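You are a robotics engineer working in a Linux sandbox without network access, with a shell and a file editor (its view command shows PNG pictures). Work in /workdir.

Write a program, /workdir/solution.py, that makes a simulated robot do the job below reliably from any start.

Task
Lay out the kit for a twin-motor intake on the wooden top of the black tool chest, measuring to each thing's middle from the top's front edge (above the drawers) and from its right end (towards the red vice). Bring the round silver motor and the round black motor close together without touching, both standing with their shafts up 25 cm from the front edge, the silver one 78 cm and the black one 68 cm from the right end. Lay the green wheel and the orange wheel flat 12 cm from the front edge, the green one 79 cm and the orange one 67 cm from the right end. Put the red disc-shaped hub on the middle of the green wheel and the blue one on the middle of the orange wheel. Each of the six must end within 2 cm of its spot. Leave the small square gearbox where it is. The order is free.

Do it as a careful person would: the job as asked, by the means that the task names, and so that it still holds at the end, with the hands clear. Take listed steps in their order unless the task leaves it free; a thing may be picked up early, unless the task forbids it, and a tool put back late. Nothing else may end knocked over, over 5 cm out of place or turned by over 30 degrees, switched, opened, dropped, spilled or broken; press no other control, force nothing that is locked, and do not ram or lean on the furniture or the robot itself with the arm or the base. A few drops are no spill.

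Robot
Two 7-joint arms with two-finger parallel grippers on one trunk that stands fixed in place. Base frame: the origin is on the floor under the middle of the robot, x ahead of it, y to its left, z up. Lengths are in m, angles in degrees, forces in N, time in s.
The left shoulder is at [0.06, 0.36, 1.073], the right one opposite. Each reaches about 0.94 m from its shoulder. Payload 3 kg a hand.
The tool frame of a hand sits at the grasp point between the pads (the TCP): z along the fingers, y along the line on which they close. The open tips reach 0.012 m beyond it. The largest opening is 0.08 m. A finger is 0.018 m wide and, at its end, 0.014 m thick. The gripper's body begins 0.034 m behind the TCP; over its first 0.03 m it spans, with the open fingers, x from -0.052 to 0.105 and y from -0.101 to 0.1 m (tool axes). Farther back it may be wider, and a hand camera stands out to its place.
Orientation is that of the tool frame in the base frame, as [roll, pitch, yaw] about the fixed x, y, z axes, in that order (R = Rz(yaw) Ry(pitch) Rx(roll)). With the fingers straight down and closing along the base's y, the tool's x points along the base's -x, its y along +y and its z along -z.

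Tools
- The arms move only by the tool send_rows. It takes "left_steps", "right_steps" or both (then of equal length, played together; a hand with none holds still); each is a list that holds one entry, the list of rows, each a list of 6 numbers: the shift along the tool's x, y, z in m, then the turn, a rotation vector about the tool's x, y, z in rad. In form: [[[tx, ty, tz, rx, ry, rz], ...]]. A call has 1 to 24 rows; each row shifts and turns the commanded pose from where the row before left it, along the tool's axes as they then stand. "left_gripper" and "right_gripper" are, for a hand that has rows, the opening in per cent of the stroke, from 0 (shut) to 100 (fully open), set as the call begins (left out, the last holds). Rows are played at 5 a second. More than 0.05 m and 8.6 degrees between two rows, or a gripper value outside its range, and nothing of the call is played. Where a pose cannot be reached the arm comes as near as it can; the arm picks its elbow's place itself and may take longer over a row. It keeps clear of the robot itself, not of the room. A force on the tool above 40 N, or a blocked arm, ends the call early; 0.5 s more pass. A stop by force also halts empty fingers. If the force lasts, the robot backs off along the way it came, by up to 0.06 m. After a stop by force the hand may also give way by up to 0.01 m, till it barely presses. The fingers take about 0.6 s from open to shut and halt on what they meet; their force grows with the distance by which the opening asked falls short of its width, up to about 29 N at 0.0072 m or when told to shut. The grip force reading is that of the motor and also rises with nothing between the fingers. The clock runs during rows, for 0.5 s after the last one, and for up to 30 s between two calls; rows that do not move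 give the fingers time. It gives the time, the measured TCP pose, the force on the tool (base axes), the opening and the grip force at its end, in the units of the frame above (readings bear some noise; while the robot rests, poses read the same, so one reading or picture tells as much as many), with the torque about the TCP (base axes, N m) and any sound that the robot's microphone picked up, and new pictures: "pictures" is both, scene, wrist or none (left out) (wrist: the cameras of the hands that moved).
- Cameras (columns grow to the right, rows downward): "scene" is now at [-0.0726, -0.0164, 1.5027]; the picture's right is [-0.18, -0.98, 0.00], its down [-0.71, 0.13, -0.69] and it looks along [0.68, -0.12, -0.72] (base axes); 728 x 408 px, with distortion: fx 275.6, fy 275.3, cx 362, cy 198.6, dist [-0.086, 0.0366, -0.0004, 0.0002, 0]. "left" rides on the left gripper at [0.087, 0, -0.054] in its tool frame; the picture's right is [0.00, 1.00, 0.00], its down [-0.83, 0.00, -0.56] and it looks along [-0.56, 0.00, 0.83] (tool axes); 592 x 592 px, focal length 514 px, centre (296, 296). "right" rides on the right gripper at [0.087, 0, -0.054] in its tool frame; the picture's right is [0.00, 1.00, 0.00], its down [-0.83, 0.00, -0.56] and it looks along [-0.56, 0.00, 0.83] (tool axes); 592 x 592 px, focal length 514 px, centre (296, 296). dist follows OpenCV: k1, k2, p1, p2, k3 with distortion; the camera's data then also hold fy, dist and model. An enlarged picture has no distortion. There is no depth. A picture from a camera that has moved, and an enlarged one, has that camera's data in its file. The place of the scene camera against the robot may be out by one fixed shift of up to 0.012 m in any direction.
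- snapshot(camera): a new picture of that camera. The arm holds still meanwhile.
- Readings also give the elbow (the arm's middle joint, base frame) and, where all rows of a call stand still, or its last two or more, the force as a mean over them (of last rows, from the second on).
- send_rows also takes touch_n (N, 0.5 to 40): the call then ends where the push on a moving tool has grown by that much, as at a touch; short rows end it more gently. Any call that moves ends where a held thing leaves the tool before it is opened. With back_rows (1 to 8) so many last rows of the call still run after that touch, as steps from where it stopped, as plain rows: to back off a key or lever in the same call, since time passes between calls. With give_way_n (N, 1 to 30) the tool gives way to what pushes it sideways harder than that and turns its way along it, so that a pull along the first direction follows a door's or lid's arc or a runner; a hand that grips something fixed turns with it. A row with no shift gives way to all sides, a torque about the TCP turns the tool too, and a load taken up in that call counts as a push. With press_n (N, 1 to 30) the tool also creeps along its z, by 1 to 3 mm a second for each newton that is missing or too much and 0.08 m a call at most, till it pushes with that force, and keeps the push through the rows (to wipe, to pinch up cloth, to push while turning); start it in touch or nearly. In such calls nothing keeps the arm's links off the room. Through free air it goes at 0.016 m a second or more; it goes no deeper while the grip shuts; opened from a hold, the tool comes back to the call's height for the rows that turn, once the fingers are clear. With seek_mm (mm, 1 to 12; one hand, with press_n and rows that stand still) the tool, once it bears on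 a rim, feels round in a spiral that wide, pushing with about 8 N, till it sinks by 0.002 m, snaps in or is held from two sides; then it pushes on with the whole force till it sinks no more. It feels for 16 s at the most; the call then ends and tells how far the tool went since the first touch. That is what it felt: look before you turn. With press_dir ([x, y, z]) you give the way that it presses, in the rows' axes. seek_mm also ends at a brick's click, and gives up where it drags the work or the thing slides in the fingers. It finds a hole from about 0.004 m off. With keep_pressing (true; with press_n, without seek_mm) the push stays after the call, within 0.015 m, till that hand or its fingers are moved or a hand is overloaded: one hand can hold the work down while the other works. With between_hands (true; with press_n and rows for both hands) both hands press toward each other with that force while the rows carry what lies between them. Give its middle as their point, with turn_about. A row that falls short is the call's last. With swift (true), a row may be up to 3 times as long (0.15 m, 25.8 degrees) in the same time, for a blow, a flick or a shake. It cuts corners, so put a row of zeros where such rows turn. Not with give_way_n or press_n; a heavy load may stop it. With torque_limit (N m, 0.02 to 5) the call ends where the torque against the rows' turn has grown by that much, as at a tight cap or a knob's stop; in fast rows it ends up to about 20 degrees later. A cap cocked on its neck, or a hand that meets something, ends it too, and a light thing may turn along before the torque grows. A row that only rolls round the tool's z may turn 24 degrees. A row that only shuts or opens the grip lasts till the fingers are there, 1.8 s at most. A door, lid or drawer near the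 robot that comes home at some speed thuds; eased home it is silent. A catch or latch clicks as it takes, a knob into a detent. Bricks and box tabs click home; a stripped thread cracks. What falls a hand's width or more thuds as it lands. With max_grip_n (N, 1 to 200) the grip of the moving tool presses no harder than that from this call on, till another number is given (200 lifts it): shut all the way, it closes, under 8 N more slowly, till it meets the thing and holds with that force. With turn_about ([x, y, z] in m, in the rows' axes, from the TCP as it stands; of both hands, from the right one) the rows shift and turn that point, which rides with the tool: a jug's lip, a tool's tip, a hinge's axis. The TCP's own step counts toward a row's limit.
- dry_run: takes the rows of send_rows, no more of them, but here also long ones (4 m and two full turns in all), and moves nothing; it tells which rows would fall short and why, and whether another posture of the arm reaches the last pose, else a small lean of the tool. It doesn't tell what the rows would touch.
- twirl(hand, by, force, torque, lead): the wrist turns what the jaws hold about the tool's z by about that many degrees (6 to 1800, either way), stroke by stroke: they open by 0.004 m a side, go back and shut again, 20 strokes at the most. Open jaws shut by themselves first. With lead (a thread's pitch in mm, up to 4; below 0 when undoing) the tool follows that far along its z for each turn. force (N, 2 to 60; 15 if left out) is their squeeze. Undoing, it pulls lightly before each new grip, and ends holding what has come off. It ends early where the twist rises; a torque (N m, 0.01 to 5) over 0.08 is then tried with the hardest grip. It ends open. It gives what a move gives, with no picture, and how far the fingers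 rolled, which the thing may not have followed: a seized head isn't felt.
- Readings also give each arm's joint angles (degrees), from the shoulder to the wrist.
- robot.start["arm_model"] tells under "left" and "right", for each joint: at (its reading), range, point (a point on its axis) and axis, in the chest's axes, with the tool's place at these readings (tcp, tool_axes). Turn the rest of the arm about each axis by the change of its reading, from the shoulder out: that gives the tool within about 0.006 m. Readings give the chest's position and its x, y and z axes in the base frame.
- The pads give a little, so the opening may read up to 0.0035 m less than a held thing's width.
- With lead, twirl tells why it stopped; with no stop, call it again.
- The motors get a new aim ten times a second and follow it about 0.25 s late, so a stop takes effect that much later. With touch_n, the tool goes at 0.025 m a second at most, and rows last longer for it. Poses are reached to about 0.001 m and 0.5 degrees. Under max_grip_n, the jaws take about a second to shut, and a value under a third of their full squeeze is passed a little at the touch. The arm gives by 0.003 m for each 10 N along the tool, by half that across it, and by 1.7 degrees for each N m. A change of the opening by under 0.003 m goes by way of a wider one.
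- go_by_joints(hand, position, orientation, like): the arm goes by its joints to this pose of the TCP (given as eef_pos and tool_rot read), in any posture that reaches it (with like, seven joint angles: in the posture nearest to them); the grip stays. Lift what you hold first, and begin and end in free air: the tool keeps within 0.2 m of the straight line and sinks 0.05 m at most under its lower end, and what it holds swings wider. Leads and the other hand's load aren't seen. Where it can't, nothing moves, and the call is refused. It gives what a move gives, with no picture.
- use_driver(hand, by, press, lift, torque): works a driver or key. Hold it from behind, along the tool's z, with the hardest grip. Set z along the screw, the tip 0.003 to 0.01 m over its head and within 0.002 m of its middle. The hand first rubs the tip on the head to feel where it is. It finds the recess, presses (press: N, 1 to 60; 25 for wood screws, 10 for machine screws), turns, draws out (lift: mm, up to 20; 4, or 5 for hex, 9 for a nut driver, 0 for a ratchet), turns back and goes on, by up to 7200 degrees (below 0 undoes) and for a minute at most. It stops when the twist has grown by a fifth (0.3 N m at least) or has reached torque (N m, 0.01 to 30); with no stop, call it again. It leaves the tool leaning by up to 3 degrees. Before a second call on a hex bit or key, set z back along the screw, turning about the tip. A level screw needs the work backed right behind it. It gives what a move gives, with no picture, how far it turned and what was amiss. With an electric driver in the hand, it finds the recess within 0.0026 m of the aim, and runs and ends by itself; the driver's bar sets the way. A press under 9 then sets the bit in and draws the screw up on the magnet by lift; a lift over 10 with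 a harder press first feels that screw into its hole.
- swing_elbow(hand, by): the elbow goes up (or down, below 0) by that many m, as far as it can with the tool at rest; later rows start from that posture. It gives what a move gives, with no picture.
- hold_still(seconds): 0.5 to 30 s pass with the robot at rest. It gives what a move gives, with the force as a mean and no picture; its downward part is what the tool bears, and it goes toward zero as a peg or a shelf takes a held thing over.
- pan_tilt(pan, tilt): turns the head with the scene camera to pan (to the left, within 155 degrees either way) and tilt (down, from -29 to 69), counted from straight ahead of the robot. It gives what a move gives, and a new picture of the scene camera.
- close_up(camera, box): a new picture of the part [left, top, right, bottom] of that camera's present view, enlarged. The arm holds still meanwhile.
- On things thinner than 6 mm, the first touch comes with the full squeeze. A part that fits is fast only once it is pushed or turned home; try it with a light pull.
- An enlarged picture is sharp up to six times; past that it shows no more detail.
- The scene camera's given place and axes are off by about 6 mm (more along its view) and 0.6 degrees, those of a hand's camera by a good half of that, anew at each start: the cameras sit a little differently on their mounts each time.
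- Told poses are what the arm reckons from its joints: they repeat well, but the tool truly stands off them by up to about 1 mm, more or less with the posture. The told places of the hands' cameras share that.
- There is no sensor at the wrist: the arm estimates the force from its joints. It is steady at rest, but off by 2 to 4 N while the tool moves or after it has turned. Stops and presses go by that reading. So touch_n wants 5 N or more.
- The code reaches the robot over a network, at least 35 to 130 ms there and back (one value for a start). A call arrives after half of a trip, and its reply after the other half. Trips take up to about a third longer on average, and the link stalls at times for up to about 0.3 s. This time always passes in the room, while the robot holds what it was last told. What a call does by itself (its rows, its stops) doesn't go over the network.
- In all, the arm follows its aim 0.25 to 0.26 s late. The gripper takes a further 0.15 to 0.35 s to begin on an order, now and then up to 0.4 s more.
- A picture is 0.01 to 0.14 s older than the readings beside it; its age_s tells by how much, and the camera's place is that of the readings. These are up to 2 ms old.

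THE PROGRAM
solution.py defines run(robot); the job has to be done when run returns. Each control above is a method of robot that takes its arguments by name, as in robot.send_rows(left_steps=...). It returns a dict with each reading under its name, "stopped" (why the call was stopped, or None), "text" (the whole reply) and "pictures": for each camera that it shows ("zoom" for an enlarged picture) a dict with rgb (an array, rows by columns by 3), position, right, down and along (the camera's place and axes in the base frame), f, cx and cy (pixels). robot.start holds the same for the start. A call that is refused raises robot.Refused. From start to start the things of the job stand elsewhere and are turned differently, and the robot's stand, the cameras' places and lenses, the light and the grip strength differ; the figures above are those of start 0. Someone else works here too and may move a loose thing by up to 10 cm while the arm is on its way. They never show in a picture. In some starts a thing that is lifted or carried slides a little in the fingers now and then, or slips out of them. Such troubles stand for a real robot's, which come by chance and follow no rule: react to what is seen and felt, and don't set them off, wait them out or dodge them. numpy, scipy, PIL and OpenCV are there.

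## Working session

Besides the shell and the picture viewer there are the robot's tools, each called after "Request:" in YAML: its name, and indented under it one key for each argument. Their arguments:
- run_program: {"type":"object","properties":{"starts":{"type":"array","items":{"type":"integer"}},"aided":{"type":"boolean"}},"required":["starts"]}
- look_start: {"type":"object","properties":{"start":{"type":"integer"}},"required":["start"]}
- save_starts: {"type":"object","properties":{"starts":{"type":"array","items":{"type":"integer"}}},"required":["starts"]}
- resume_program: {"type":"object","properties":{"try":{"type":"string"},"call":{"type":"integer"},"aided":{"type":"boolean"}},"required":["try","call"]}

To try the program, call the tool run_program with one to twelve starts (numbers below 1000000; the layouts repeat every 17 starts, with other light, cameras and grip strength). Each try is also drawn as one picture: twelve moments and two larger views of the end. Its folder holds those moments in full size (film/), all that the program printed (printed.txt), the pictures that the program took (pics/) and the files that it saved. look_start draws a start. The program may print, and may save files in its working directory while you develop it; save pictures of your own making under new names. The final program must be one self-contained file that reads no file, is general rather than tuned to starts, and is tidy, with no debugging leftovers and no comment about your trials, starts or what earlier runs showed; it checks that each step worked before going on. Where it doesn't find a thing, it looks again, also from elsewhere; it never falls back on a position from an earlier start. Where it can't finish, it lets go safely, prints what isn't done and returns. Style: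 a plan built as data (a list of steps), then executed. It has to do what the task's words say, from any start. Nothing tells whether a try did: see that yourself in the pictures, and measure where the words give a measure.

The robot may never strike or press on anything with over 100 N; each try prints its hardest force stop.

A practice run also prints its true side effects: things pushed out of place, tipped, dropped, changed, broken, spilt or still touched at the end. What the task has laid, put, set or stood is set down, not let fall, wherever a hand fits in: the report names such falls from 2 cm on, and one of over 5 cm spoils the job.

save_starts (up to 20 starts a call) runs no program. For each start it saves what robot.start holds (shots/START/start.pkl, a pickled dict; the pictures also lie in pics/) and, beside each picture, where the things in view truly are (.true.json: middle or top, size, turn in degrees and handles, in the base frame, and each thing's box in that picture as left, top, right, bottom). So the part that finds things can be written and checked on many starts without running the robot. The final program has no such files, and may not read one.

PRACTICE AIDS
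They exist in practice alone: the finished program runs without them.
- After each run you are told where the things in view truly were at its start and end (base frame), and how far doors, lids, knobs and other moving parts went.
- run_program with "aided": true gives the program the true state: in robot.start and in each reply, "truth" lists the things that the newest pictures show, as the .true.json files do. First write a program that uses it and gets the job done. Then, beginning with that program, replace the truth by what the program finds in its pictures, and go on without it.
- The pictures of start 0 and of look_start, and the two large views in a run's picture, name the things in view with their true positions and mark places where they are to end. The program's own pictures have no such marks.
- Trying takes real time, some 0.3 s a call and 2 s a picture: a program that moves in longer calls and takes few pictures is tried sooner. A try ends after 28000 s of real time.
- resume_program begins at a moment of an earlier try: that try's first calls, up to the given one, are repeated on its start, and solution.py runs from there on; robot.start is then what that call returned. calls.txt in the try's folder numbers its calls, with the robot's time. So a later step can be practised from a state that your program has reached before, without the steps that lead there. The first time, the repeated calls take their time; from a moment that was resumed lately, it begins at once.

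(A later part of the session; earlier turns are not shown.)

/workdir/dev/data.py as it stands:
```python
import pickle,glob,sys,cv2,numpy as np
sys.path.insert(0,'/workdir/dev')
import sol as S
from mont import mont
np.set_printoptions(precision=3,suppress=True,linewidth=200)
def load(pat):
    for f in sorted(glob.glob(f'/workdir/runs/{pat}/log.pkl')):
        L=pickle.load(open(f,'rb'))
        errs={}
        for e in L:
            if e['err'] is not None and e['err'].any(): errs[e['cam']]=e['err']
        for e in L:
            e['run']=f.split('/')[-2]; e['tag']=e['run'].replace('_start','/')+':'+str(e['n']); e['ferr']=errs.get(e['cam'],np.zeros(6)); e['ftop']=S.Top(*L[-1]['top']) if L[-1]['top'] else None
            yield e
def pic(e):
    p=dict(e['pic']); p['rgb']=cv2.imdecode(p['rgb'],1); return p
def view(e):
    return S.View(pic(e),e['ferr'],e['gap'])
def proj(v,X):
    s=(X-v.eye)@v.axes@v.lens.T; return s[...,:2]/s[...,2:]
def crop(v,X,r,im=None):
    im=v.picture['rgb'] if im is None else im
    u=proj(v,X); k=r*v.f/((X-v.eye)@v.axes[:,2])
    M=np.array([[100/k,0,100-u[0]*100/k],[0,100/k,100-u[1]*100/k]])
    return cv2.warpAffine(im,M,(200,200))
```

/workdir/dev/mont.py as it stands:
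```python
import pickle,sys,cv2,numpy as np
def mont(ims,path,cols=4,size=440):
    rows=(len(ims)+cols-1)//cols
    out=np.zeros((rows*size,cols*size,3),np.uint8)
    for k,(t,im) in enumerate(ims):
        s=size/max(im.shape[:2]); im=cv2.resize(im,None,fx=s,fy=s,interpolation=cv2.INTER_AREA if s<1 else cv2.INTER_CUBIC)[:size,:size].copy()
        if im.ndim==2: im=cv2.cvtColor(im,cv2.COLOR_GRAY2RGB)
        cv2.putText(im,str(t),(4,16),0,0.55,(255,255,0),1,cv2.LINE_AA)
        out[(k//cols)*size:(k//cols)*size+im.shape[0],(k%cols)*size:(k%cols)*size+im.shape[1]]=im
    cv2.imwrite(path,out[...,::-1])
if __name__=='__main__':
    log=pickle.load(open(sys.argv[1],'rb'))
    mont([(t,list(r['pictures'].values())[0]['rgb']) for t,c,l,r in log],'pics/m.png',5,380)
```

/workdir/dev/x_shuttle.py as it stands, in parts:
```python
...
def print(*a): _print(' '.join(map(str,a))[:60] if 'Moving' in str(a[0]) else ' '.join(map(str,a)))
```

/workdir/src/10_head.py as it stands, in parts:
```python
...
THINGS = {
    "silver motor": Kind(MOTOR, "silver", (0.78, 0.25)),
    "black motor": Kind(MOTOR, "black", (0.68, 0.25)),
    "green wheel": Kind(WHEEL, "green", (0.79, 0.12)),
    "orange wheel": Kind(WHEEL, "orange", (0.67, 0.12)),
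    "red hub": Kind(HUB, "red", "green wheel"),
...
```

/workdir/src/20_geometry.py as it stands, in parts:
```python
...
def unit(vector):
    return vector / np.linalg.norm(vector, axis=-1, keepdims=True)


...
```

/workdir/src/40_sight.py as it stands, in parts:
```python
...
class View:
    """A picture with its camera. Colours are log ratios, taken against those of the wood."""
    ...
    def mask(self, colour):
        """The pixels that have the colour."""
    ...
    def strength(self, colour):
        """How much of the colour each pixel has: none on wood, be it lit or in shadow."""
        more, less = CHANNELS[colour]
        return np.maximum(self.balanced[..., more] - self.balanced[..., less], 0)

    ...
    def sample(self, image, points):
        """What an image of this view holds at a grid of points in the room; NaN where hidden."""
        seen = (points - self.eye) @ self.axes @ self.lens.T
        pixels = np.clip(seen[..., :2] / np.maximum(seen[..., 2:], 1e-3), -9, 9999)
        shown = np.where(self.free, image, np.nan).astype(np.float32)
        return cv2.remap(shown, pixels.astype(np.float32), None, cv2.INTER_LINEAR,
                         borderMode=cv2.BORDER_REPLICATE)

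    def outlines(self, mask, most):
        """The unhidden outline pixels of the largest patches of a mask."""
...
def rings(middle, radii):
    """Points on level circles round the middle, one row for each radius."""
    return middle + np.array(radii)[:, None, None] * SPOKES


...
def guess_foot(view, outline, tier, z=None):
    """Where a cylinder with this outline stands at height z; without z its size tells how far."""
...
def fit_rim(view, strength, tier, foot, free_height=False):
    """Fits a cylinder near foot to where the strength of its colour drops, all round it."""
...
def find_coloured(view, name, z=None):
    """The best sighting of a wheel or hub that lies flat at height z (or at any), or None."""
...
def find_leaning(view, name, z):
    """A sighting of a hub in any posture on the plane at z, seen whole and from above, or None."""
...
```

View /tmp/s.png

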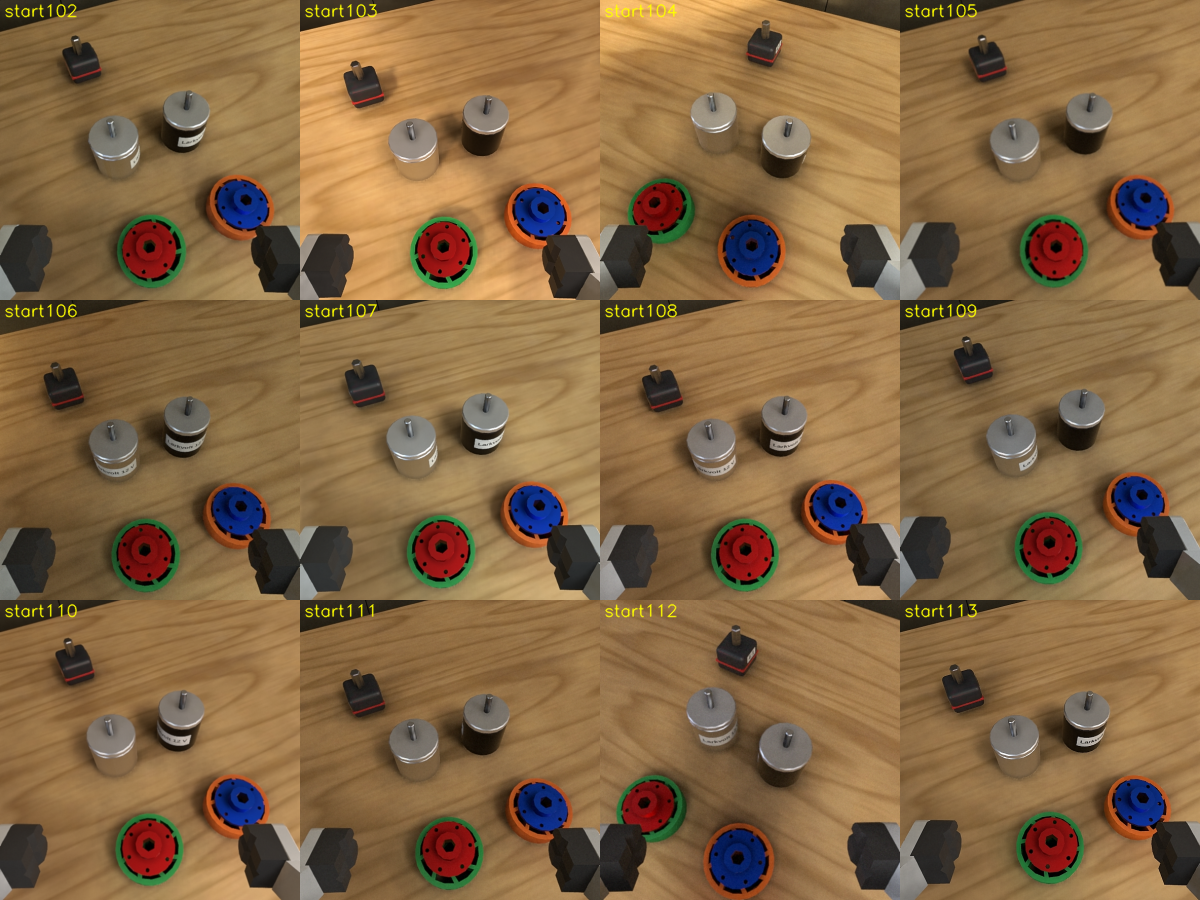

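Request:
run_program:
  starts: [114,115,116,117,118,4821,77003,250117,391406,512345,700019,987654]

```text
start 114: the program ran to its end; ended at 340 s after 178 calls; force stops 0; side effects: none; picture: runs/016_start114/film.png
truly, at the start (base frame, m): motor middle [0.813, 0.313, 1.042], turned -3.0 degrees; tool chest top top [0.85, 0.07, 0.995], turned -90.0 degrees; motor middle [0.829, -0.135, 1.042], turned 53.0 degrees; intake wheel middle [0.72, 0.331, 1.007], turned -163.0 degrees; intake wheel middle [0.729, -0.183, 1.007], turned -78.0 degrees; wheel hub middle [0.601, 0.351, 1.004], turned -115.0 degrees; wheel hub middle [0.605, -0.216, 1.004], turned 150.0 degrees
truly, at the end (base frame, m): motor middle [0.793, 0.111, 1.042], turned -17.0 degrees; tool chest top top [0.85, 0.07, 0.995], turned -90.0 degrees; motor middle [0.791, 0.012, 1.042], turned 64.0 degrees; intake wheel middle [0.662, 0.121, 1.007], turned 178.0 degrees; intake wheel middle [0.662, 0.002, 1.007], turned -62.0 degrees; wheel hub middle [0.66, 0.122, 1.029], turned -136.0 degrees; wheel hub middle [0.665, 0.003, 1.029], turned 165.0 degrees
truly, parts that move: drill bits drawer slides from 0 (shut) to 408 (open) mm: 0 at the start, 0 to 0 on the way, 0 at the end; wrenches drawer slides from 0 (shut) to 408 (open) mm: 0 at the start, 0 to 0 on the way, 0 at the end; screwdrivers drawer slides from 0 (shut) to 408 (open) mm: 0 at the start, 0 to 0 on the way, 0 at the end
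Done: the silver motor lies 2 mm from its spot
Done: the black motor lies 1 mm from its spot
Done: the green wheel lies 1 mm from its spot
Done: the orange wheel lies 1 mm from its spot
Done: the red hub lies 2 mm from its spot
Done: the blue hub lies 3 mm from its spot

start 115: the program ran to its end; ended at 334 s after 178 calls; force stops 0; side effects: none; picture: runs/016_start115/film.png
truly, at the start (base frame, m): motor middle [0.848, 0.17, 1.042], turned -16.0 degrees; tool chest top top [0.9, 0.07, 0.995], turned -90.0 degrees; motor middle [0.859, -0.15, 1.042], turned 0.0 degrees; intake wheel middle [0.721, 0.39, 1.007], turned -79.0 degrees; intake wheel middle [0.733, -0.127, 1.007], turned 48.0 degrees; wheel hub middle [0.684, 0.489, 1.004], turned 55.0 degrees; wheel hub middle [0.734, -0.345, 1.004], turned -19.0 degrees
truly, at the end (base frame, m): motor middle [0.841, 0.111, 1.042], turned -20.0 degrees; tool chest top top [0.9, 0.07, 0.995], turned -90.0 degrees; motor middle [0.841, 0.012, 1.042], turned 11.0 degrees; intake wheel middle [0.71, 0.121, 1.007], turned -101.0 degrees; intake wheel middle [0.711, 0.001, 1.007], turned 58.0 degrees; wheel hub middle [0.711, 0.121, 1.029], turned 23.0 degrees; wheel hub middle [0.716, 0.002, 1.029], turned 8.0 degrees
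truly, parts that move: drill bits drawer slides from 0 (shut) to 408 (open) mm: 0 at the start, 0 to 0 on the way, 0 at the end; screwdrivers drawer slides from 0 (shut) to 408 (open) mm: 0 at the start, 0 to 0 on the way, 0 at the end; wrenches drawer slides from 0 (shut) to 408 (open) mm: 0 at the start, 0 to 0 on the way, 0 at the end
Done: the silver motor lies 1 mm from its spot
Done: the black motor lies 1 mm from its spot
Done: the green wheel lies 1 mm from its spot
Done: the orange wheel lies 2 mm from its spot
Done: the red hub lies 1 mm from its spot
Done: the blue hub lies 5 mm from its spot

start 116: the program ran to its end; ended at 350 s after 177 calls; force stops 0; side effects: none; picture: runs/016_start116/film.png
truly, at the start (base frame, m): motor middle [0.864, 0.388, 1.042], turned 148.0 degrees; tool chest top top [0.9, 0.07, 0.995], turned -90.0 degrees; motor middle [0.848, -0.133, 1.042], turned -41.0 degrees; intake wheel middle [0.731, 0.237, 1.007], turned 108.0 degrees; intake wheel middle [0.733, -0.102, 1.007], turned 54.0 degrees; wheel hub middle [0.729, 0.36, 1.004], turned -56.0 degrees; wheel hub middle [0.629, -0.323, 1.004], turned 67.0 degrees
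truly, at the end (base frame, m): motor middle [0.841, 0.111, 1.042], turned 128.0 degrees; tool chest top top [0.9, 0.07, 0.995], turned -90.0 degrees; motor middle [0.842, 0.012, 1.042], turned -20.0 degrees; intake wheel middle [0.712, 0.121, 1.007], turned 98.0 degrees; intake wheel middle [0.711, 0.002, 1.007], turned 62.0 degrees; wheel hub middle [0.714, 0.121, 1.029], turned -77.0 degrees; wheel hub middle [0.711, 0.003, 1.029], turned 93.0 degrees
truly, parts that move: drill bits drawer slides from 0 (shut) to 408 (open) mm: 0 at the start, 0 to 0 on the way, 0 at the end; wrenches drawer slides from 0 (shut) to 408 (open) mm: 0 at the start, 0 to 0 on the way, 0 at the end; screwdrivers drawer slides from 0 (shut) to 408 (open) mm: 0 at the start, 0 to 0 on the way, 0 at the end
Done: the silver motor lies 3 mm from its spot
Done: the black motor lies 2 mm from its spot
Done: the green wheel lies 1 mm from its spot
Done: the orange wheel lies 2 mm from its spot
Done: the red hub lies 2 mm from its spot
Done: the blue hub lies 1 mm from its spot

start 117: the program ran to its end; ended at 350 s after 185 calls; force stops 0; side effects: none; picture: runs/016_start117/film.png
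truly, at the start (base frame, m): motor middle [0.868, 0.229, 1.042], turned 175.0 degrees; tool chest top top [0.85, 0.02, 0.995], turned -90.0 degrees; motor middle [0.84, -0.253, 1.042], turned 91.0 degrees; intake wheel middle [0.756, 0.318, 1.007], turned -95.0 degrees; intake wheel middle [0.73, -0.275, 1.007], turned 0.0 degrees; wheel hub middle [0.572, 0.394, 1.004], turned -153.0 degrees; wheel hub middle [0.773, -0.138, 1.004], turned 122.0 degrees
truly, at the end (base frame, m): motor middle [0.795, 0.06, 1.042], turned 162.0 degrees; tool chest top top [0.85, 0.02, 0.995], turned -90.0 degrees; motor middle [0.792, -0.038, 1.042], turned 118.0 degrees; intake wheel middle [0.665, 0.07, 1.007], turned -117.0 degrees; intake wheel middle [0.668, -0.046, 1.007], turned 11.0 degrees; wheel hub middle [0.665, 0.069, 1.029], turned 177.0 degrees; wheel hub middle [0.668, -0.046, 1.029], turned 117.0 degrees
truly, parts that move: drill bits drawer slides from 0 (shut) to 408 (open) mm: 0 at the start, 0 to 0 on the way, 0 at the end; screwdrivers drawer slides from 0 (shut) to 408 (open) mm: 0 at the start, 0 to 0 on the way, 0 at the end; wrenches drawer slides from 0 (shut) to 408 (open) mm: 0 at the start, 0 to 0 on the way, 0 at the end
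Moving the blue hub: the right hand didn't get there (stopped in row 8 (right hand): the held thing left the tool; the commanded pose is now the measured one); looking again
Done: the silver motor lies 2 mm from its spot
Done: the black motor lies 2 mm from its spot
Done: the green wheel lies 2 mm from its spot
Done: the orange wheel lies 5 mm from its spot
Done: the red hub lies 1 mm from its spot
Done: the blue hub lies 0 mm from its spot

start 118: the program ran to its end; ended at 444 s after 238 calls; force stops 0; side effects: none; picture: runs/016_start118/film.png
truly, at the start (base frame, m): motor middle [0.822, 0.302, 1.042], turned 33.0 degrees; tool chest top top [0.85, 0.02, 0.995], turned -90.0 degrees; motor middle [0.842, -0.197, 1.042], turned 42.0 degrees; intake wheel middle [0.705, 0.303, 1.007], turned -78.0 degrees; intake wheel middle [0.663, -0.195, 1.007], turned -125.0 degrees; wheel hub middle [0.618, 0.397, 1.004], turned -97.0 degrees; wheel hub middle [0.674, -0.409, 1.004], turned 16.0 degrees
truly, at the end (base frame, m): motor middle [0.789, 0.062, 1.042], turned 9.0 degrees; tool chest top top [0.85, 0.02, 0.995], turned -90.0 degrees; motor middle [0.79, -0.038, 1.042], turned 66.0 degrees; intake wheel middle [0.661, 0.072, 1.007], turned -100.0 degrees; intake wheel middle [0.66, -0.048, 1.007], turned -107.0 degrees; wheel hub middle [0.662, 0.072, 1.029], turned -132.0 degrees; wheel hub middle [0.662, -0.048, 1.029], turned 45.0 degrees
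truly, parts that move: drill bits drawer slides from 0 (shut) to 408 (open) mm: 0 at the start, 0 to 0 on the way, 0 at the end; wrenches drawer slides from 0 (shut) to 408 (open) mm: 0 at the start, 0 to 0 on the way, 0 at the end; screwdrivers drawer slides from 0 (shut) to 408 (open) mm: 0 at the start, 0 to 0 on the way, 0 at the end
Moving the orange wheel: the right hand didn't get there (stopped in row 10 (right hand): the held thing left the tool; the commanded pose is now the measured one); looking again
Moving the red hub: no hand can take the red hub there; looking again
Moving the red hub: the red hub slipped from the fingers; looking again
Done: the silver motor lies 1 mm from its spot
Done: the black motor lies 1 mm from its spot
Done: the green wheel lies 2 mm from its spot
Done: the orange wheel lies 0 mm from its spot
Done: the red hub lies 1 mm from its spot
Done: the blue hub lies 2 mm from its spot

start 4821: the program ran to its end; ended at 255 s after 158 calls; force stops 0; side effects: none; picture: runs/016_start4821/film.png
truly, at the start (base frame, m): motor middle [0.838, -0.316, 1.042], turned -56.0 degrees; tool chest top top [0.651, -0.551, 0.995], turned -135.0 degrees; motor middle [0.478, -0.684, 1.042], turned 87.0 degrees; intake wheel middle [0.683, -0.287, 1.007], turned -111.0 degrees; intake wheel middle [0.315, -0.633, 1.007], turned -32.0 degrees; wheel hub middle [0.651, -0.173, 1.004], turned 107.0 degrees; wheel hub middle [0.356, -0.521, 1.004], turned -130.0 degrees; gearbox middle [0.758, -0.546, 1.03], turned -45.0 degrees
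truly, at the end (base frame, m): motor middle [0.638, -0.48, 1.042], turned -71.0 degrees; tool chest top top [0.651, -0.551, 0.995], turned -135.0 degrees; motor middle [0.568, -0.551, 1.042], turned 116.0 degrees; intake wheel middle [0.553, -0.38, 1.007], turned -120.0 degrees; intake wheel middle [0.467, -0.466, 1.007], turned 13.0 degrees; wheel hub middle [0.554, -0.38, 1.029], turned 87.0 degrees; wheel hub middle [0.467, -0.465, 1.029], turned -116.0 degrees
truly, parts that move: drill bits drawer slides from 0 (shut) to 408 (open) mm: 0 at the start, 0 to 0 on the way, 0 at the end; wrenches drawer slides from 0 (shut) to 408 (open) mm: 0 at the start, 0 to 0 on the way, 0 at the end; screwdrivers drawer slides from 0 (shut) to 408 (open) mm: 0 at the start, 0 to 0 on the way, 0 at the end
Done: the silver motor lies 0 mm from its spot
Done: the black motor lies 1 mm from its spot
Done: the green wheel lies 1 mm from its spot
Done: the orange wheel lies 1 mm from its spot
Done: the red hub lies 1 mm from its spot
Done: the blue hub lies 1 mm from its spot

start 77003: the program ran to its end; ended at 259 s after 156 calls; force stops 0; side effects: none; picture: runs/016_start77003/film.png
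truly, at the start (base frame, m): motor middle [0.838, -0.316, 1.042], turned -56.0 degrees; tool chest top top [0.651, -0.551, 0.995], turned -135.0 degrees; motor middle [0.478, -0.684, 1.042], turned 87.0 degrees; intake wheel middle [0.683, -0.287, 1.007], turned -111.0 degrees; intake wheel middle [0.315, -0.633, 1.007], turned -32.0 degrees; wheel hub middle [0.651, -0.173, 1.004], turned 107.0 degrees; wheel hub middle [0.356, -0.521, 1.004], turned -130.0 degrees
truly, at the end (base frame, m): motor middle [0.639, -0.481, 1.042], turned -71.0 degrees; motor middle [0.57, -0.552, 1.042], turned 116.0 degrees; intake wheel middle [0.554, -0.382, 1.007], turned -120.0 degrees; intake wheel middle [0.47, -0.466, 1.007], turned 12.0 degrees; wheel hub middle [0.553, -0.382, 1.029], turned 87.0 degrees; wheel hub middle [0.469, -0.466, 1.029], turned -116.0 degrees
truly, parts that move: drill bits drawer slides from 0 (shut) to 408 (open) mm: 0 at the start, 0 to 0 on the way, 0 at the end; wrenches drawer slides from 0 (shut) to 408 (open) mm: 0 at the start, 0 to 0 on the way, 0 at the end; screwdrivers drawer slides from 0 (shut) to 408 (open) mm: 0 at the start, 0 to 0 on the way, 0 at the end
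Done: the silver motor lies 1 mm from its spot
Done: the black motor lies 1 mm from its spot
Done: the green wheel lies 1 mm from its spot
Done: the orange wheel lies 1 mm from its spot
Done: the red hub lies 1 mm from its spot
Done: the blue hub lies 1 mm from its spot

start 250117: the program ran to its end; ended at 333 s after 175 calls; force stops 0; side effects: none; picture: runs/016_start250117/film.png
truly, at the start (base frame, m): motor middle [0.848, 0.17, 1.042], turned -16.0 degrees; tool chest top top [0.9, 0.07, 0.995], turned -90.0 degrees; motor middle [0.859, -0.15, 1.042], turned 0.0 degrees; intake wheel middle [0.721, 0.39, 1.007], turned -79.0 degrees; intake wheel middle [0.733, -0.127, 1.007], turned 48.0 degrees; wheel hub middle [0.684, 0.489, 1.004], turned 55.0 degrees; wheel hub middle [0.734, -0.345, 1.004], turned -19.0 degrees
truly, at the end (base frame, m): motor middle [0.841, 0.11, 1.042], turned -20.0 degrees; tool chest top top [0.9, 0.07, 0.995], turned -90.0 degrees; motor middle [0.84, 0.01, 1.042], turned 11.0 degrees; intake wheel middle [0.711, 0.12, 1.007], turned -102.0 degrees; intake wheel middle [0.711, 0.0, 1.007], turned 58.0 degrees; wheel hub middle [0.709, 0.121, 1.029], turned 23.0 degrees; wheel hub middle [0.713, 0.002, 1.029], turned 9.0 degrees
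truly, parts that move: drill bits drawer slides from 0 (shut) to 408 (open) mm: 0 at the start, 0 to 0 on the way, 0 at the end; screwdrivers drawer slides from 0 (shut) to 408 (open) mm: 0 at the start, 0 to 0 on the way, 0 at the end; wrenches drawer slides from 0 (shut) to 408 (open) mm: 0 at the start, 0 to 0 on the way, 0 at the end
Done: the silver motor lies 0 mm from its spot
Done: the black motor lies 1 mm from its spot
Done: the green wheel lies 1 mm from its spot
Done: the orange wheel lies 1 mm from its spot
Done: the red hub lies 2 mm from its spot
Done: the blue hub lies 2 mm from its spot

start 391406: the program ran to its end; ended at 338 s after 175 calls; force stops 0; side effects: none; picture: runs/016_start391406/film.png
truly, at the start (base frame, m): motor middle [0.868, 0.229, 1.042], turned 175.0 degrees; tool chest top top [0.85, 0.02, 0.995], turned -90.0 degrees; motor middle [0.84, -0.253, 1.042], turned 91.0 degrees; intake wheel middle [0.756, 0.318, 1.007], turned -95.0 degrees; intake wheel middle [0.73, -0.275, 1.007], turned 0.0 degrees; wheel hub middle [0.572, 0.394, 1.004], turned -153.0 degrees; wheel hub middle [0.773, -0.138, 1.004], turned 122.0 degrees
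truly, at the end (base frame, m): motor middle [0.791, 0.062, 1.042], turned 170.0 degrees; tool chest top top [0.85, 0.02, 0.995], turned -90.0 degrees; motor middle [0.791, -0.038, 1.042], turned 118.0 degrees; intake wheel middle [0.662, 0.072, 1.007], turned -117.0 degrees; intake wheel middle [0.663, -0.047, 1.007], turned 20.0 degrees; wheel hub middle [0.664, 0.072, 1.029], turned -176.0 degrees; wheel hub middle [0.664, -0.046, 1.029], turned 131.0 degrees
truly, parts that move: drill bits drawer slides from 0 (shut) to 408 (open) mm: 0 at the start, 0 to 0 on the way, 0 at the end; screwdrivers drawer slides from 0 (shut) to 408 (open) mm: 0 at the start, 0 to 0 on the way, 0 at the end; wrenches drawer slides from 0 (shut) to 408 (open) mm: 0 at the start, 0 to 0 on the way, 0 at the end
Done: the silver motor lies 2 mm from its spot
Done: the black motor lies 2 mm from its spot
Done: the green wheel lies 2 mm from its spot
Done: the orange wheel lies 2 mm from its spot
Done: the red hub lies 2 mm from its spot
Done: the blue hub lies 1 mm from its spot

start 512345: the program ran to its end; ended at 349 s after 186 calls; force stops 0; side effects: none; picture: runs/016_start512345/film.png
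truly, at the start (base frame, m): motor middle [0.822, 0.302, 1.042], turned 33.0 degrees; tool chest top top [0.85, 0.02, 0.995], turned -90.0 degrees; motor middle [0.842, -0.197, 1.042], turned 42.0 degrees; intake wheel middle [0.705, 0.303, 1.007], turned -78.0 degrees; intake wheel middle [0.663, -0.195, 1.007], turned -125.0 degrees; wheel hub middle [0.618, 0.397, 1.004], turned -97.0 degrees; wheel hub middle [0.674, -0.409, 1.004], turned 16.0 degrees
truly, at the end (base frame, m): motor middle [0.789, 0.061, 1.042], turned 11.0 degrees; tool chest top top [0.85, 0.02, 0.995], turned -90.0 degrees; motor middle [0.792, -0.038, 1.042], turned 66.0 degrees; intake wheel middle [0.664, 0.07, 1.007], turned -99.0 degrees; intake wheel middle [0.662, -0.048, 1.007], turned -113.0 degrees; wheel hub middle [0.665, 0.069, 1.029], turned -128.0 degrees; wheel hub middle [0.663, -0.048, 1.029], turned 45.0 degrees
truly, parts that move: drill bits drawer slides from 0 (shut) to 408 (open) mm: 0 at the start, 0 to 0 on the way, 0 at the end; wrenches drawer slides from 0 (shut) to 408 (open) mm: 0 at the start, 0 to 0 on the way, 0 at the end; screwdrivers drawer slides from 0 (shut) to 408 (open) mm: 0 at the start, 0 to 0 on the way, 0 at the end
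Moving the red hub: the left hand didn't get there (stopped in row 21 (left hand): the held thing left the tool; the commanded pose is now the measured one); looking again
Done: the silver motor lies 6 mm from its spot
Done: the black motor lies 4 mm from its spot
Done: the green wheel lies 0 mm from its spot
Done: the orange wheel lies 3 mm from its spot
Done: the red hub lies 1 mm from its spot
Done: the blue hub lies 0 mm from its spot

start 700019: the program ran to its end; ended at 257 s after 156 calls; force stops 0; side effects: none; picture: runs/016_start700019/film.png
truly, at the start (base frame, m): motor middle [0.838, -0.316, 1.042], turned -56.0 degrees; tool chest top top [0.651, -0.551, 0.995], turned -135.0 degrees; motor middle [0.478, -0.684, 1.042], turned 87.0 degrees; intake wheel middle [0.683, -0.287, 1.007], turned -111.0 degrees; intake wheel middle [0.315, -0.633, 1.007], turned -32.0 degrees; wheel hub middle [0.651, -0.173, 1.004], turned 107.0 degrees; wheel hub middle [0.356, -0.521, 1.004], turned -130.0 degrees; gearbox middle [0.758, -0.546, 1.03], turned -45.0 degrees
truly, at the end (base frame, m): motor middle [0.638, -0.48, 1.042], turned -71.0 degrees; tool chest top top [0.651, -0.551, 0.995], turned -135.0 degrees; motor middle [0.567, -0.551, 1.042], turned 116.0 degrees; intake wheel middle [0.554, -0.382, 1.007], turned -120.0 degrees; intake wheel middle [0.468, -0.466, 1.007], turned 13.0 degrees; wheel hub middle [0.555, -0.382, 1.029], turned 87.0 degrees; wheel hub middle [0.47, -0.466, 1.029], turned -116.0 degrees
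truly, parts that move: drill bits drawer slides from 0 (shut) to 408 (open) mm: 0 at the start, 0 to 0 on the way, 0 at the end; wrenches drawer slides from 0 (shut) to 408 (open) mm: 0 at the start, 0 to 0 on the way, 0 at the end; screwdrivers drawer slides from 0 (shut) to 408 (open) mm: 0 at the start, 0 to 0 on the way, 0 at the end
Done: the silver motor lies 1 mm from its spot
Done: the black motor lies 0 mm from its spot
Done: the green wheel lies 1 mm from its spot
Done: the orange wheel lies 0 mm from its spot
Done: the red hub lies 2 mm from its spot
Done: the blue hub lies 2 mm from its spot

start 987654: the program ran to its end; ended at 367 s after 190 calls; force stops 0; side effects: none; picture: runs/016_start987654/film.png
truly, at the start (base frame, m): motor middle [0.832, 0.295, 1.042], turned 11.0 degrees; tool chest top top [0.9, 0.07, 0.995], turned -90.0 degrees; motor middle [0.829, -0.159, 1.042], turned -92.0 degrees; intake wheel middle [0.725, 0.341, 1.007], turned 163.0 degrees; intake wheel middle [0.712, -0.078, 1.007], turned 74.0 degrees; wheel hub middle [0.621, 0.449, 1.004], turned 79.0 degrees; wheel hub middle [0.643, -0.223, 1.004], turned -120.0 degrees
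truly, at the end (base frame, m): motor middle [0.839, 0.112, 1.042], turned -2.0 degrees; tool chest top top [0.9, 0.07, 0.995], turned -90.0 degrees; motor middle [0.841, 0.012, 1.042], turned -81.0 degrees; intake wheel middle [0.707, 0.122, 1.007], turned 144.0 degrees; intake wheel middle [0.71, 0.001, 1.007], turned 72.0 degrees; wheel hub middle [0.708, 0.121, 1.029], turned 50.0 degrees; wheel hub middle [0.712, 0.001, 1.029], turned -104.0 degrees
truly, parts that move: drill bits drawer slides from 0 (shut) to 408 (open) mm: 0 at the start, 0 to 0 on the way, 0 at the end; wrenches drawer slides from 0 (shut) to 408 (open) mm: 0 at the start, 0 to 0 on the way, 0 at the end; screwdrivers drawer slides from 0 (shut) to 408 (open) mm: 0 at the start, 0 to 0 on the way, 0 at the end
Done: the silver motor lies 1 mm from its spot
Done: the black motor lies 3 mm from its spot
Done: the green wheel lies 2 mm from its spot
Done: the orange wheel lies 2 mm from its spot
Done: the red hub lies 1 mm from its spot
Done: the blue hub lies 2 mm from its spot
```

```bash
cd /workdir; ls runs/016_start118/pics/*.png | wc -l; python3 - <<'E'
import sys,glob,cv2; sys.path.insert(0,'/workdir/dev')
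from mont import mont
fs=sorted(glob.glob('/workdir/runs/016_start118/pics/*.png'))[-26:-6]
mont([(f.split('/')[-1],cv2.imread(f)[...,::-1].copy()) for f in fs],'/tmp/s.png',5,260)
E
```

```text
68
```

View /tmp/s.png

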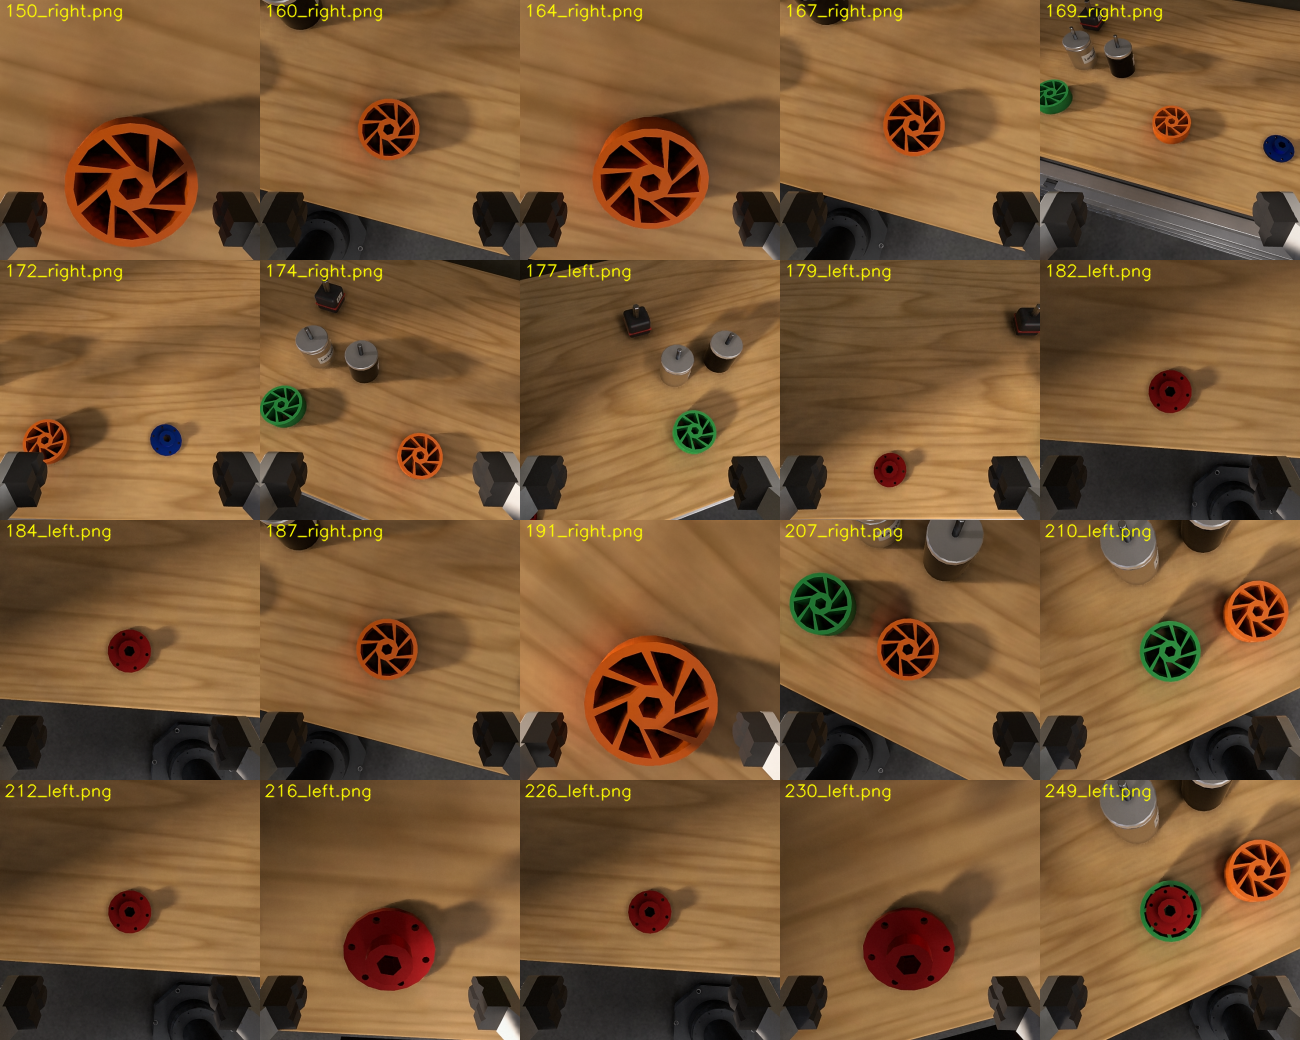

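```bash
cd /workdir && cat runs/016_start118/pics/160_right.json; cat > dev/rawpic.py <<'E'
import sys,json; sys.path.insert(0,'/workdir/dev')
from data import *
def raw(f,gap=0.08):
    j=json.load(open(f[:-4]+'.json')); p={k:(np.array(v) if isinstance(v,list) else v) for k,v in j.items()}
    p['rgb']=cv2.imread(f)[...,::-1].copy(); return S.View(p,np.zeros(6),gap)
E
cat > /tmp/t4.py <<'E'
import sys; sys.path.insert(0,'/workdir/dev')
from rawpic import *
ims=[]
for n in ('160_right','164_right','167_right','187_right'):
    v=raw(f'/workdir/runs/016_start118/pics/{n}.png')
    print(n,[g and (g.foot,g.share) for g in (S.find_coloured(v,'orange wheel',0.995),S.find_coloured(v,'red hub',1.02),S.find_coloured(v,'red hub',0.995),S.find_leaning(v,'red hub',0.995))])
    if n<'165': ims+=[(n,v.picture['rgb']),('red / orange',np.dstack([v.mask('red')*255,v.mask('orange')*160,0*v.mask('red')]))]
mont(ims,'/tmp/s.png',4,330)
E
python3 /tmp/t4.py
```

```text
{"position": [0.6636, -0.1951, 1.2952], "right": [0.2623, -0.965, 0.0002], "down": [-0.965, -0.2623, -0.0026], "along": [0.0025, 0.0005, -1.0], "f": 513.6, "cx": 296.0, "cy": 296.0, "age_s": 0.046}160_right [(array([ 0.665, -0.193,  0.995]), np.float64(1.0)), None, None, None]
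164_right [(array([ 0.666, -0.194,  0.995]), np.float64(1.0)), None, None, None]
167_right [(array([ 0.665, -0.193,  0.995]), np.float64(1.0)), None, None, None]
187_right [(array([ 0.664, -0.193,  0.995]), np.float64(1.0)), None, None, None]
```

View /tmp/s.png

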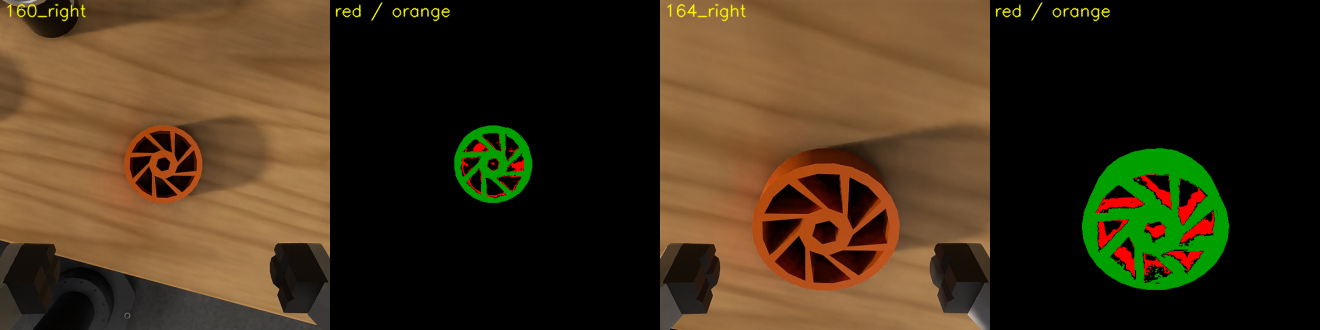

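```bash
cd /workdir && cat > /tmp/t4.py <<'E'
import sys; sys.path.insert(0,'/workdir/dev')
from rawpic import *
import glob
for f in sorted(glob.glob('/workdir/runs/016_start118/pics/1[4-6]*.png')):
    v=raw(f)
    for dz in (-.006,-.004,-.002,0,.002,.004,.006):
        r=[g and (g.foot,round(g.share,2)) for g in (S.find_coloured(v,'red hub',1.02+dz),S.find_coloured(v,'red hub',0.995+dz),S.find_leaning(v,'red hub',0.995+dz))]
        if any(r): print(f[-13:],dz,r)
E
python3 /tmp/t4.py
```

```text
150_right.png -0.002 [(array([ 0.677, -0.191,  1.018]), np.float64(0.5)), None, None]
164_right.png -0.004 [(array([ 0.657, -0.19 ,  1.016]), np.float64(0.5)), None, None]
```

```bash
cd /workdir; cat > dev/val6.py <<'E'
# fill of true and false sightings
import sys; sys.path.insert(0,'/workdir/dev')
from data import *
from multiprocessing import Pool
def one(run):
    out=[]
    for e in load(run):
        if e['cam']=='scene': continue
        v=view(e); top=e['ftop']; T=e['truth']
        for n in S.COLOURED:
            sh,col,_=S.THINGS[n]; tier=sh.tiers[0]
            free='calibrate' in e['chain'] or e['cam']=='zoom'
            for z in ([None] if free else [top.z]+[top.z+.025]*(n in S.HUBS)):
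                for o in v.outlines(v.mask(col),3):
                    g=S.guess_foot(v,o,tier,z)
                    g=g is not None and S.fit_rim(v,v.strength(col),tier,g,z is None)
                    if g and g.share>=0.35 and n in T:
                        fill=np.nanmean(v.sample(v.mask(col),S.rings(g.foot+tier[2]*S.UP,[tier[0]-0.003])))
                        d=np.linalg.norm(np.cross(S.unit(g.foot-v.eye),T[n][:3]-v.eye))
                        out.append((e['tag'],e['cam'],n,g.share,fill,d))
    return out
if __name__=='__main__':
    runs=[r.split('/')[-1] for p in sys.argv[1:] for r in sorted(glob.glob('/workdir/runs/'+p))]
    with Pool(2) as p: R=sum(p.map(one,runs,1),[])
    pickle.dump(R,open('/tmp/val6.pkl','wb'))
    for n in S.COLOURED:
        t=[x for x in R if x[2]==n and x[5]<.012 and x[3]>=.5]; f=[x for x in R if x[2]==n and x[5]>.05]
        print(n,'true',len(t),np.percentile([x[4] for x in t],[0,.5,2,10,50]),[(x[0],round(float(x[4]),2)) for x in sorted(t,key=lambda x:x[4])[:5]])
        print('   false',len(f),[(x[0],round(float(x[3]),2),round(float(x[4]),2)) for x in sorted(f,key=lambda x:-x[4])[:5]+sorted(f,key=lambda x:-x[3])[:5]])
E
time python3 dev/val6.py '009*' '010*' '014*' '012_start6' 2>&1 | grep -v Warn
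```

```text
green wheel true 793 [1. 1. 1. 1. 1.] [('012/6:421', 1.0), ('009/1:2', 1.0), ('009/1:3', 1.0), ('009/1:7', 1.0), ('009/1:9', 1.0)]
   false 0 []
orange wheel true 802 [0.211 0.468 0.743 0.998 1.   ] [('014/9:44', 0.21), ('014/9:44', 0.21), ('014/9:84', 0.24), ('014/9:84', 0.24), ('009/34:138', 0.47)]
   false 36 [('009/59:2', 0.39, 0.33), ('009/63:2', 0.43, 0.12), ('010/59:2', 0.44, 0.07), ('009/59:2', 0.41, 0.06), ('010/2:2', 0.42, 0.04), ('014/44:9', 0.54, 0.0), ('009/29:2', 0.49, 0.0), ('009/31:18', 0.49, 0.0), ('014/14:22', 0.49, 0.0), ('014/33:2', 0.49, 0.0)]
red hub true 508 [0.358 0.545 0.973 0.989 1.   ] [('010/2:11', 0.36), ('010/34:92', 0.51), ('014/17:129', 0.54), ('009/63:85', 0.55), ('012/6:333', 0.94)]
   false 205 [('010/34:25', 0.36, 0.29), ('009/66:29', 0.4, 0.27), ('010/18:103', 0.38, 0.19), ('010/11:76', 0.41, 0.19), ('014/20:183', 0.38, 0.18), ('009/1:104', 0.51, 0.1), ('010/27:105', 0.51, 0.13), ('009/6:127', 0.49, 0.09), ('009/43:125', 0.48, 0.12), ('009/43:125', 0.48, 0.11)]
blue hub true 498 [0.457 0.543 0.937 0.972 0.996] [('009/66:117', 0.46), ('009/66:41', 0.5), ('014/15:52', 0.54), ('009/16:37', 0.55), ('014/15:43', 0.57)]
   false 0 []
real	2m49.617s
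user	5m13.811s
sys	0m4.449s
```

```bash
cd /workdir && cat > /tmp/t5.py <<'E'
import sys; sys.path.insert(0,'/workdir/dev')
from data import *
R=pickle.load(open('/tmp/val6.pkl','rb'))
t=sorted({(round(float(x[4]),2),x[0],round(float(x[3]),2)) for x in R if x[2]=='orange wheel' and x[5]<.012 and x[3]>=.5})[:16]
print(t)
ims=[]
for fill,tag,sh in t[:4]:
    run,n=tag.split(':')
    e=[e for e in load(run.replace('/','_start')) if e['n']==int(n)][0]; v=view(e); X=e['truth']['orange wheel'][:3]
    ring=S.rings(X+0.025*S.UP,[0.035])
    print(tag,e['chain'][:40],np.nanpercentile(v.sample(v.red,ring),[10,50,90]),np.nanpercentile(v.sample(v.blue,ring),[10,50,90]),np.nanpercentile(v.sample(v.light,ring),[10,50,90]))
    ims+=[(tag,crop(v,X,0.07)),('',crop(v,X,0.07,np.dstack([v.mask('red')*255,v.mask('orange')*160,0*v.mask('red')])))]
mont(ims,'/tmp/s.png',8,160)
E
python3 /tmp/t5.py
```

```text
[(0.21, '014/9:44', 0.96), (0.21, '014/9:44', 0.97), (0.24, '014/9:84', 0.66), (0.47, '009/34:138', 1.0), (0.51, '014/9:26', 1.0), (0.62, '009/31:177', 0.76), (0.62, '009/34:114', 1.0), (0.66, '014/9:38', 1.0), (0.7, '010/34:126', 1.0), (0.71, '009/59:194', 0.71), (0.72, '009/59:180', 0.73), (0.73, '009/59:152', 0.71), (0.73, '010/34:150', 1.0), (0.74, '014/9:50', 0.94), (0.75, '009/59:166', 0.73), (0.76, '010/59:173', 0.72)]
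014/9:44 view<look_at<measure_edges<measure_edges [0.287 0.314 0.333] [-0.291 -0.213 -0.175] [-0.073 -0.054 -0.032]
014/9:44 view<look_at<measure_edges<measure_edges [0.287 0.314 0.333] [-0.291 -0.213 -0.175] [-0.073 -0.054 -0.032]
014/9:84 view<look_at<locate<approach<carry<lay [0.265 0.289 0.324] [-0.307 -0.216 -0.159] [-0.033 -0.002  0.02 ]
009/34:138 view<look_at<locate<lay<lay [0.245 0.262 0.4  ] [-0.564 -0.333 -0.262] [-0.32  -0.182 -0.165]
```

View /tmp/s.png

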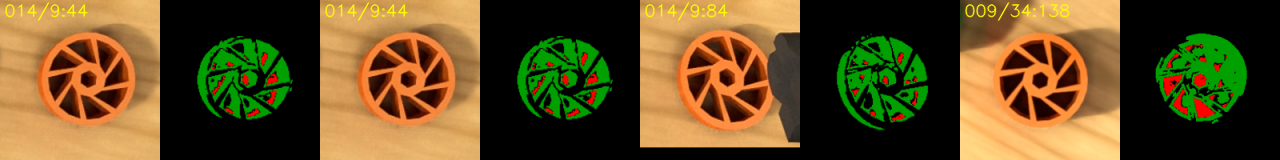

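```bash
cd /workdir && cat > /tmp/t6.py <<'E'
import sys; sys.path.insert(0,'/workdir/dev')
from data import *
for run,ns in (('014_start9',(44,84,26,38)),('009_start34',(138,114)),('009_start31',(177,)),('009_start59',(194,152))):
  for e in load(run):
    if e['n'] in ns:
        v=view(e); X=e['truth']['orange wheel'][:3]; g=S.find_coloured(v,'orange wheel',e['ftop'].z)
        ring=S.rings(g.foot+0.025*S.UP,[0.035]); bad=v.sample(v.mask('orange'),ring)<.5
        print(e['tag'],[np.percentile(v.sample(a,ring)[bad],[10,50,90]).round(2).tolist() for a in (*cv2.split(v.picture['rgb']),v.red,v.blue)])
E
python3 /tmp/t6.py
```

```text
014/9:26 [[222.39, 225.07, 227.58], [118.18, 120.91, 123.43], [50.87, 52.9, 56.69], [0.31, 0.33, 0.35], [-0.25, -0.23, -0.18]]
014/9:38 [[224.77, 227.76, 230.09], [120.79, 122.7, 124.71], [51.53, 54.39, 56.79], [0.31, 0.32, 0.34], [-0.27, -0.24, -0.21]]
014/9:44 [[245.12, 247.43, 249.96], [132.0, 135.18, 138.23], [56.69, 61.0, 65.04], [0.28, 0.31, 0.32], [-0.27, -0.21, -0.17]]
014/9:84 [[252.78, 254.52, 255.0], [138.87, 141.42, 144.73], [57.79, 64.71, 68.33], [0.27, 0.28, 0.3], [-0.28, -0.2, -0.17]]
009/34:114 [[254.09, 254.97, 255.0], [144.92, 146.34, 148.7], [62.0, 63.64, 65.46], [0.27, 0.28, 0.29], [-0.31, -0.28, -0.26]]
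009/34:138 [[254.32, 255.0, 255.0], [148.46, 150.55, 152.05], [62.17, 64.83, 67.7], [0.24, 0.25, 0.27], [-0.33, -0.29, -0.25]]
009/31:177 [[139.69, 188.51, 206.3], [66.5, 91.74, 102.17], [34.69, 48.98, 54.57], [0.4, 0.42, 0.45], [-0.15, -0.12, -0.1]]
009/59:152 [[236.62, 237.67, 238.87], [121.72, 122.72, 124.14], [52.7, 54.0, 55.14], [0.35, 0.35, 0.36], [-0.22, -0.2, -0.2]]
009/59:194 [[240.95, 241.8, 243.25], [123.94, 125.12, 126.64], [53.55, 54.6, 56.64], [0.35, 0.36, 0.36], [-0.22, -0.21, -0.2]]
```

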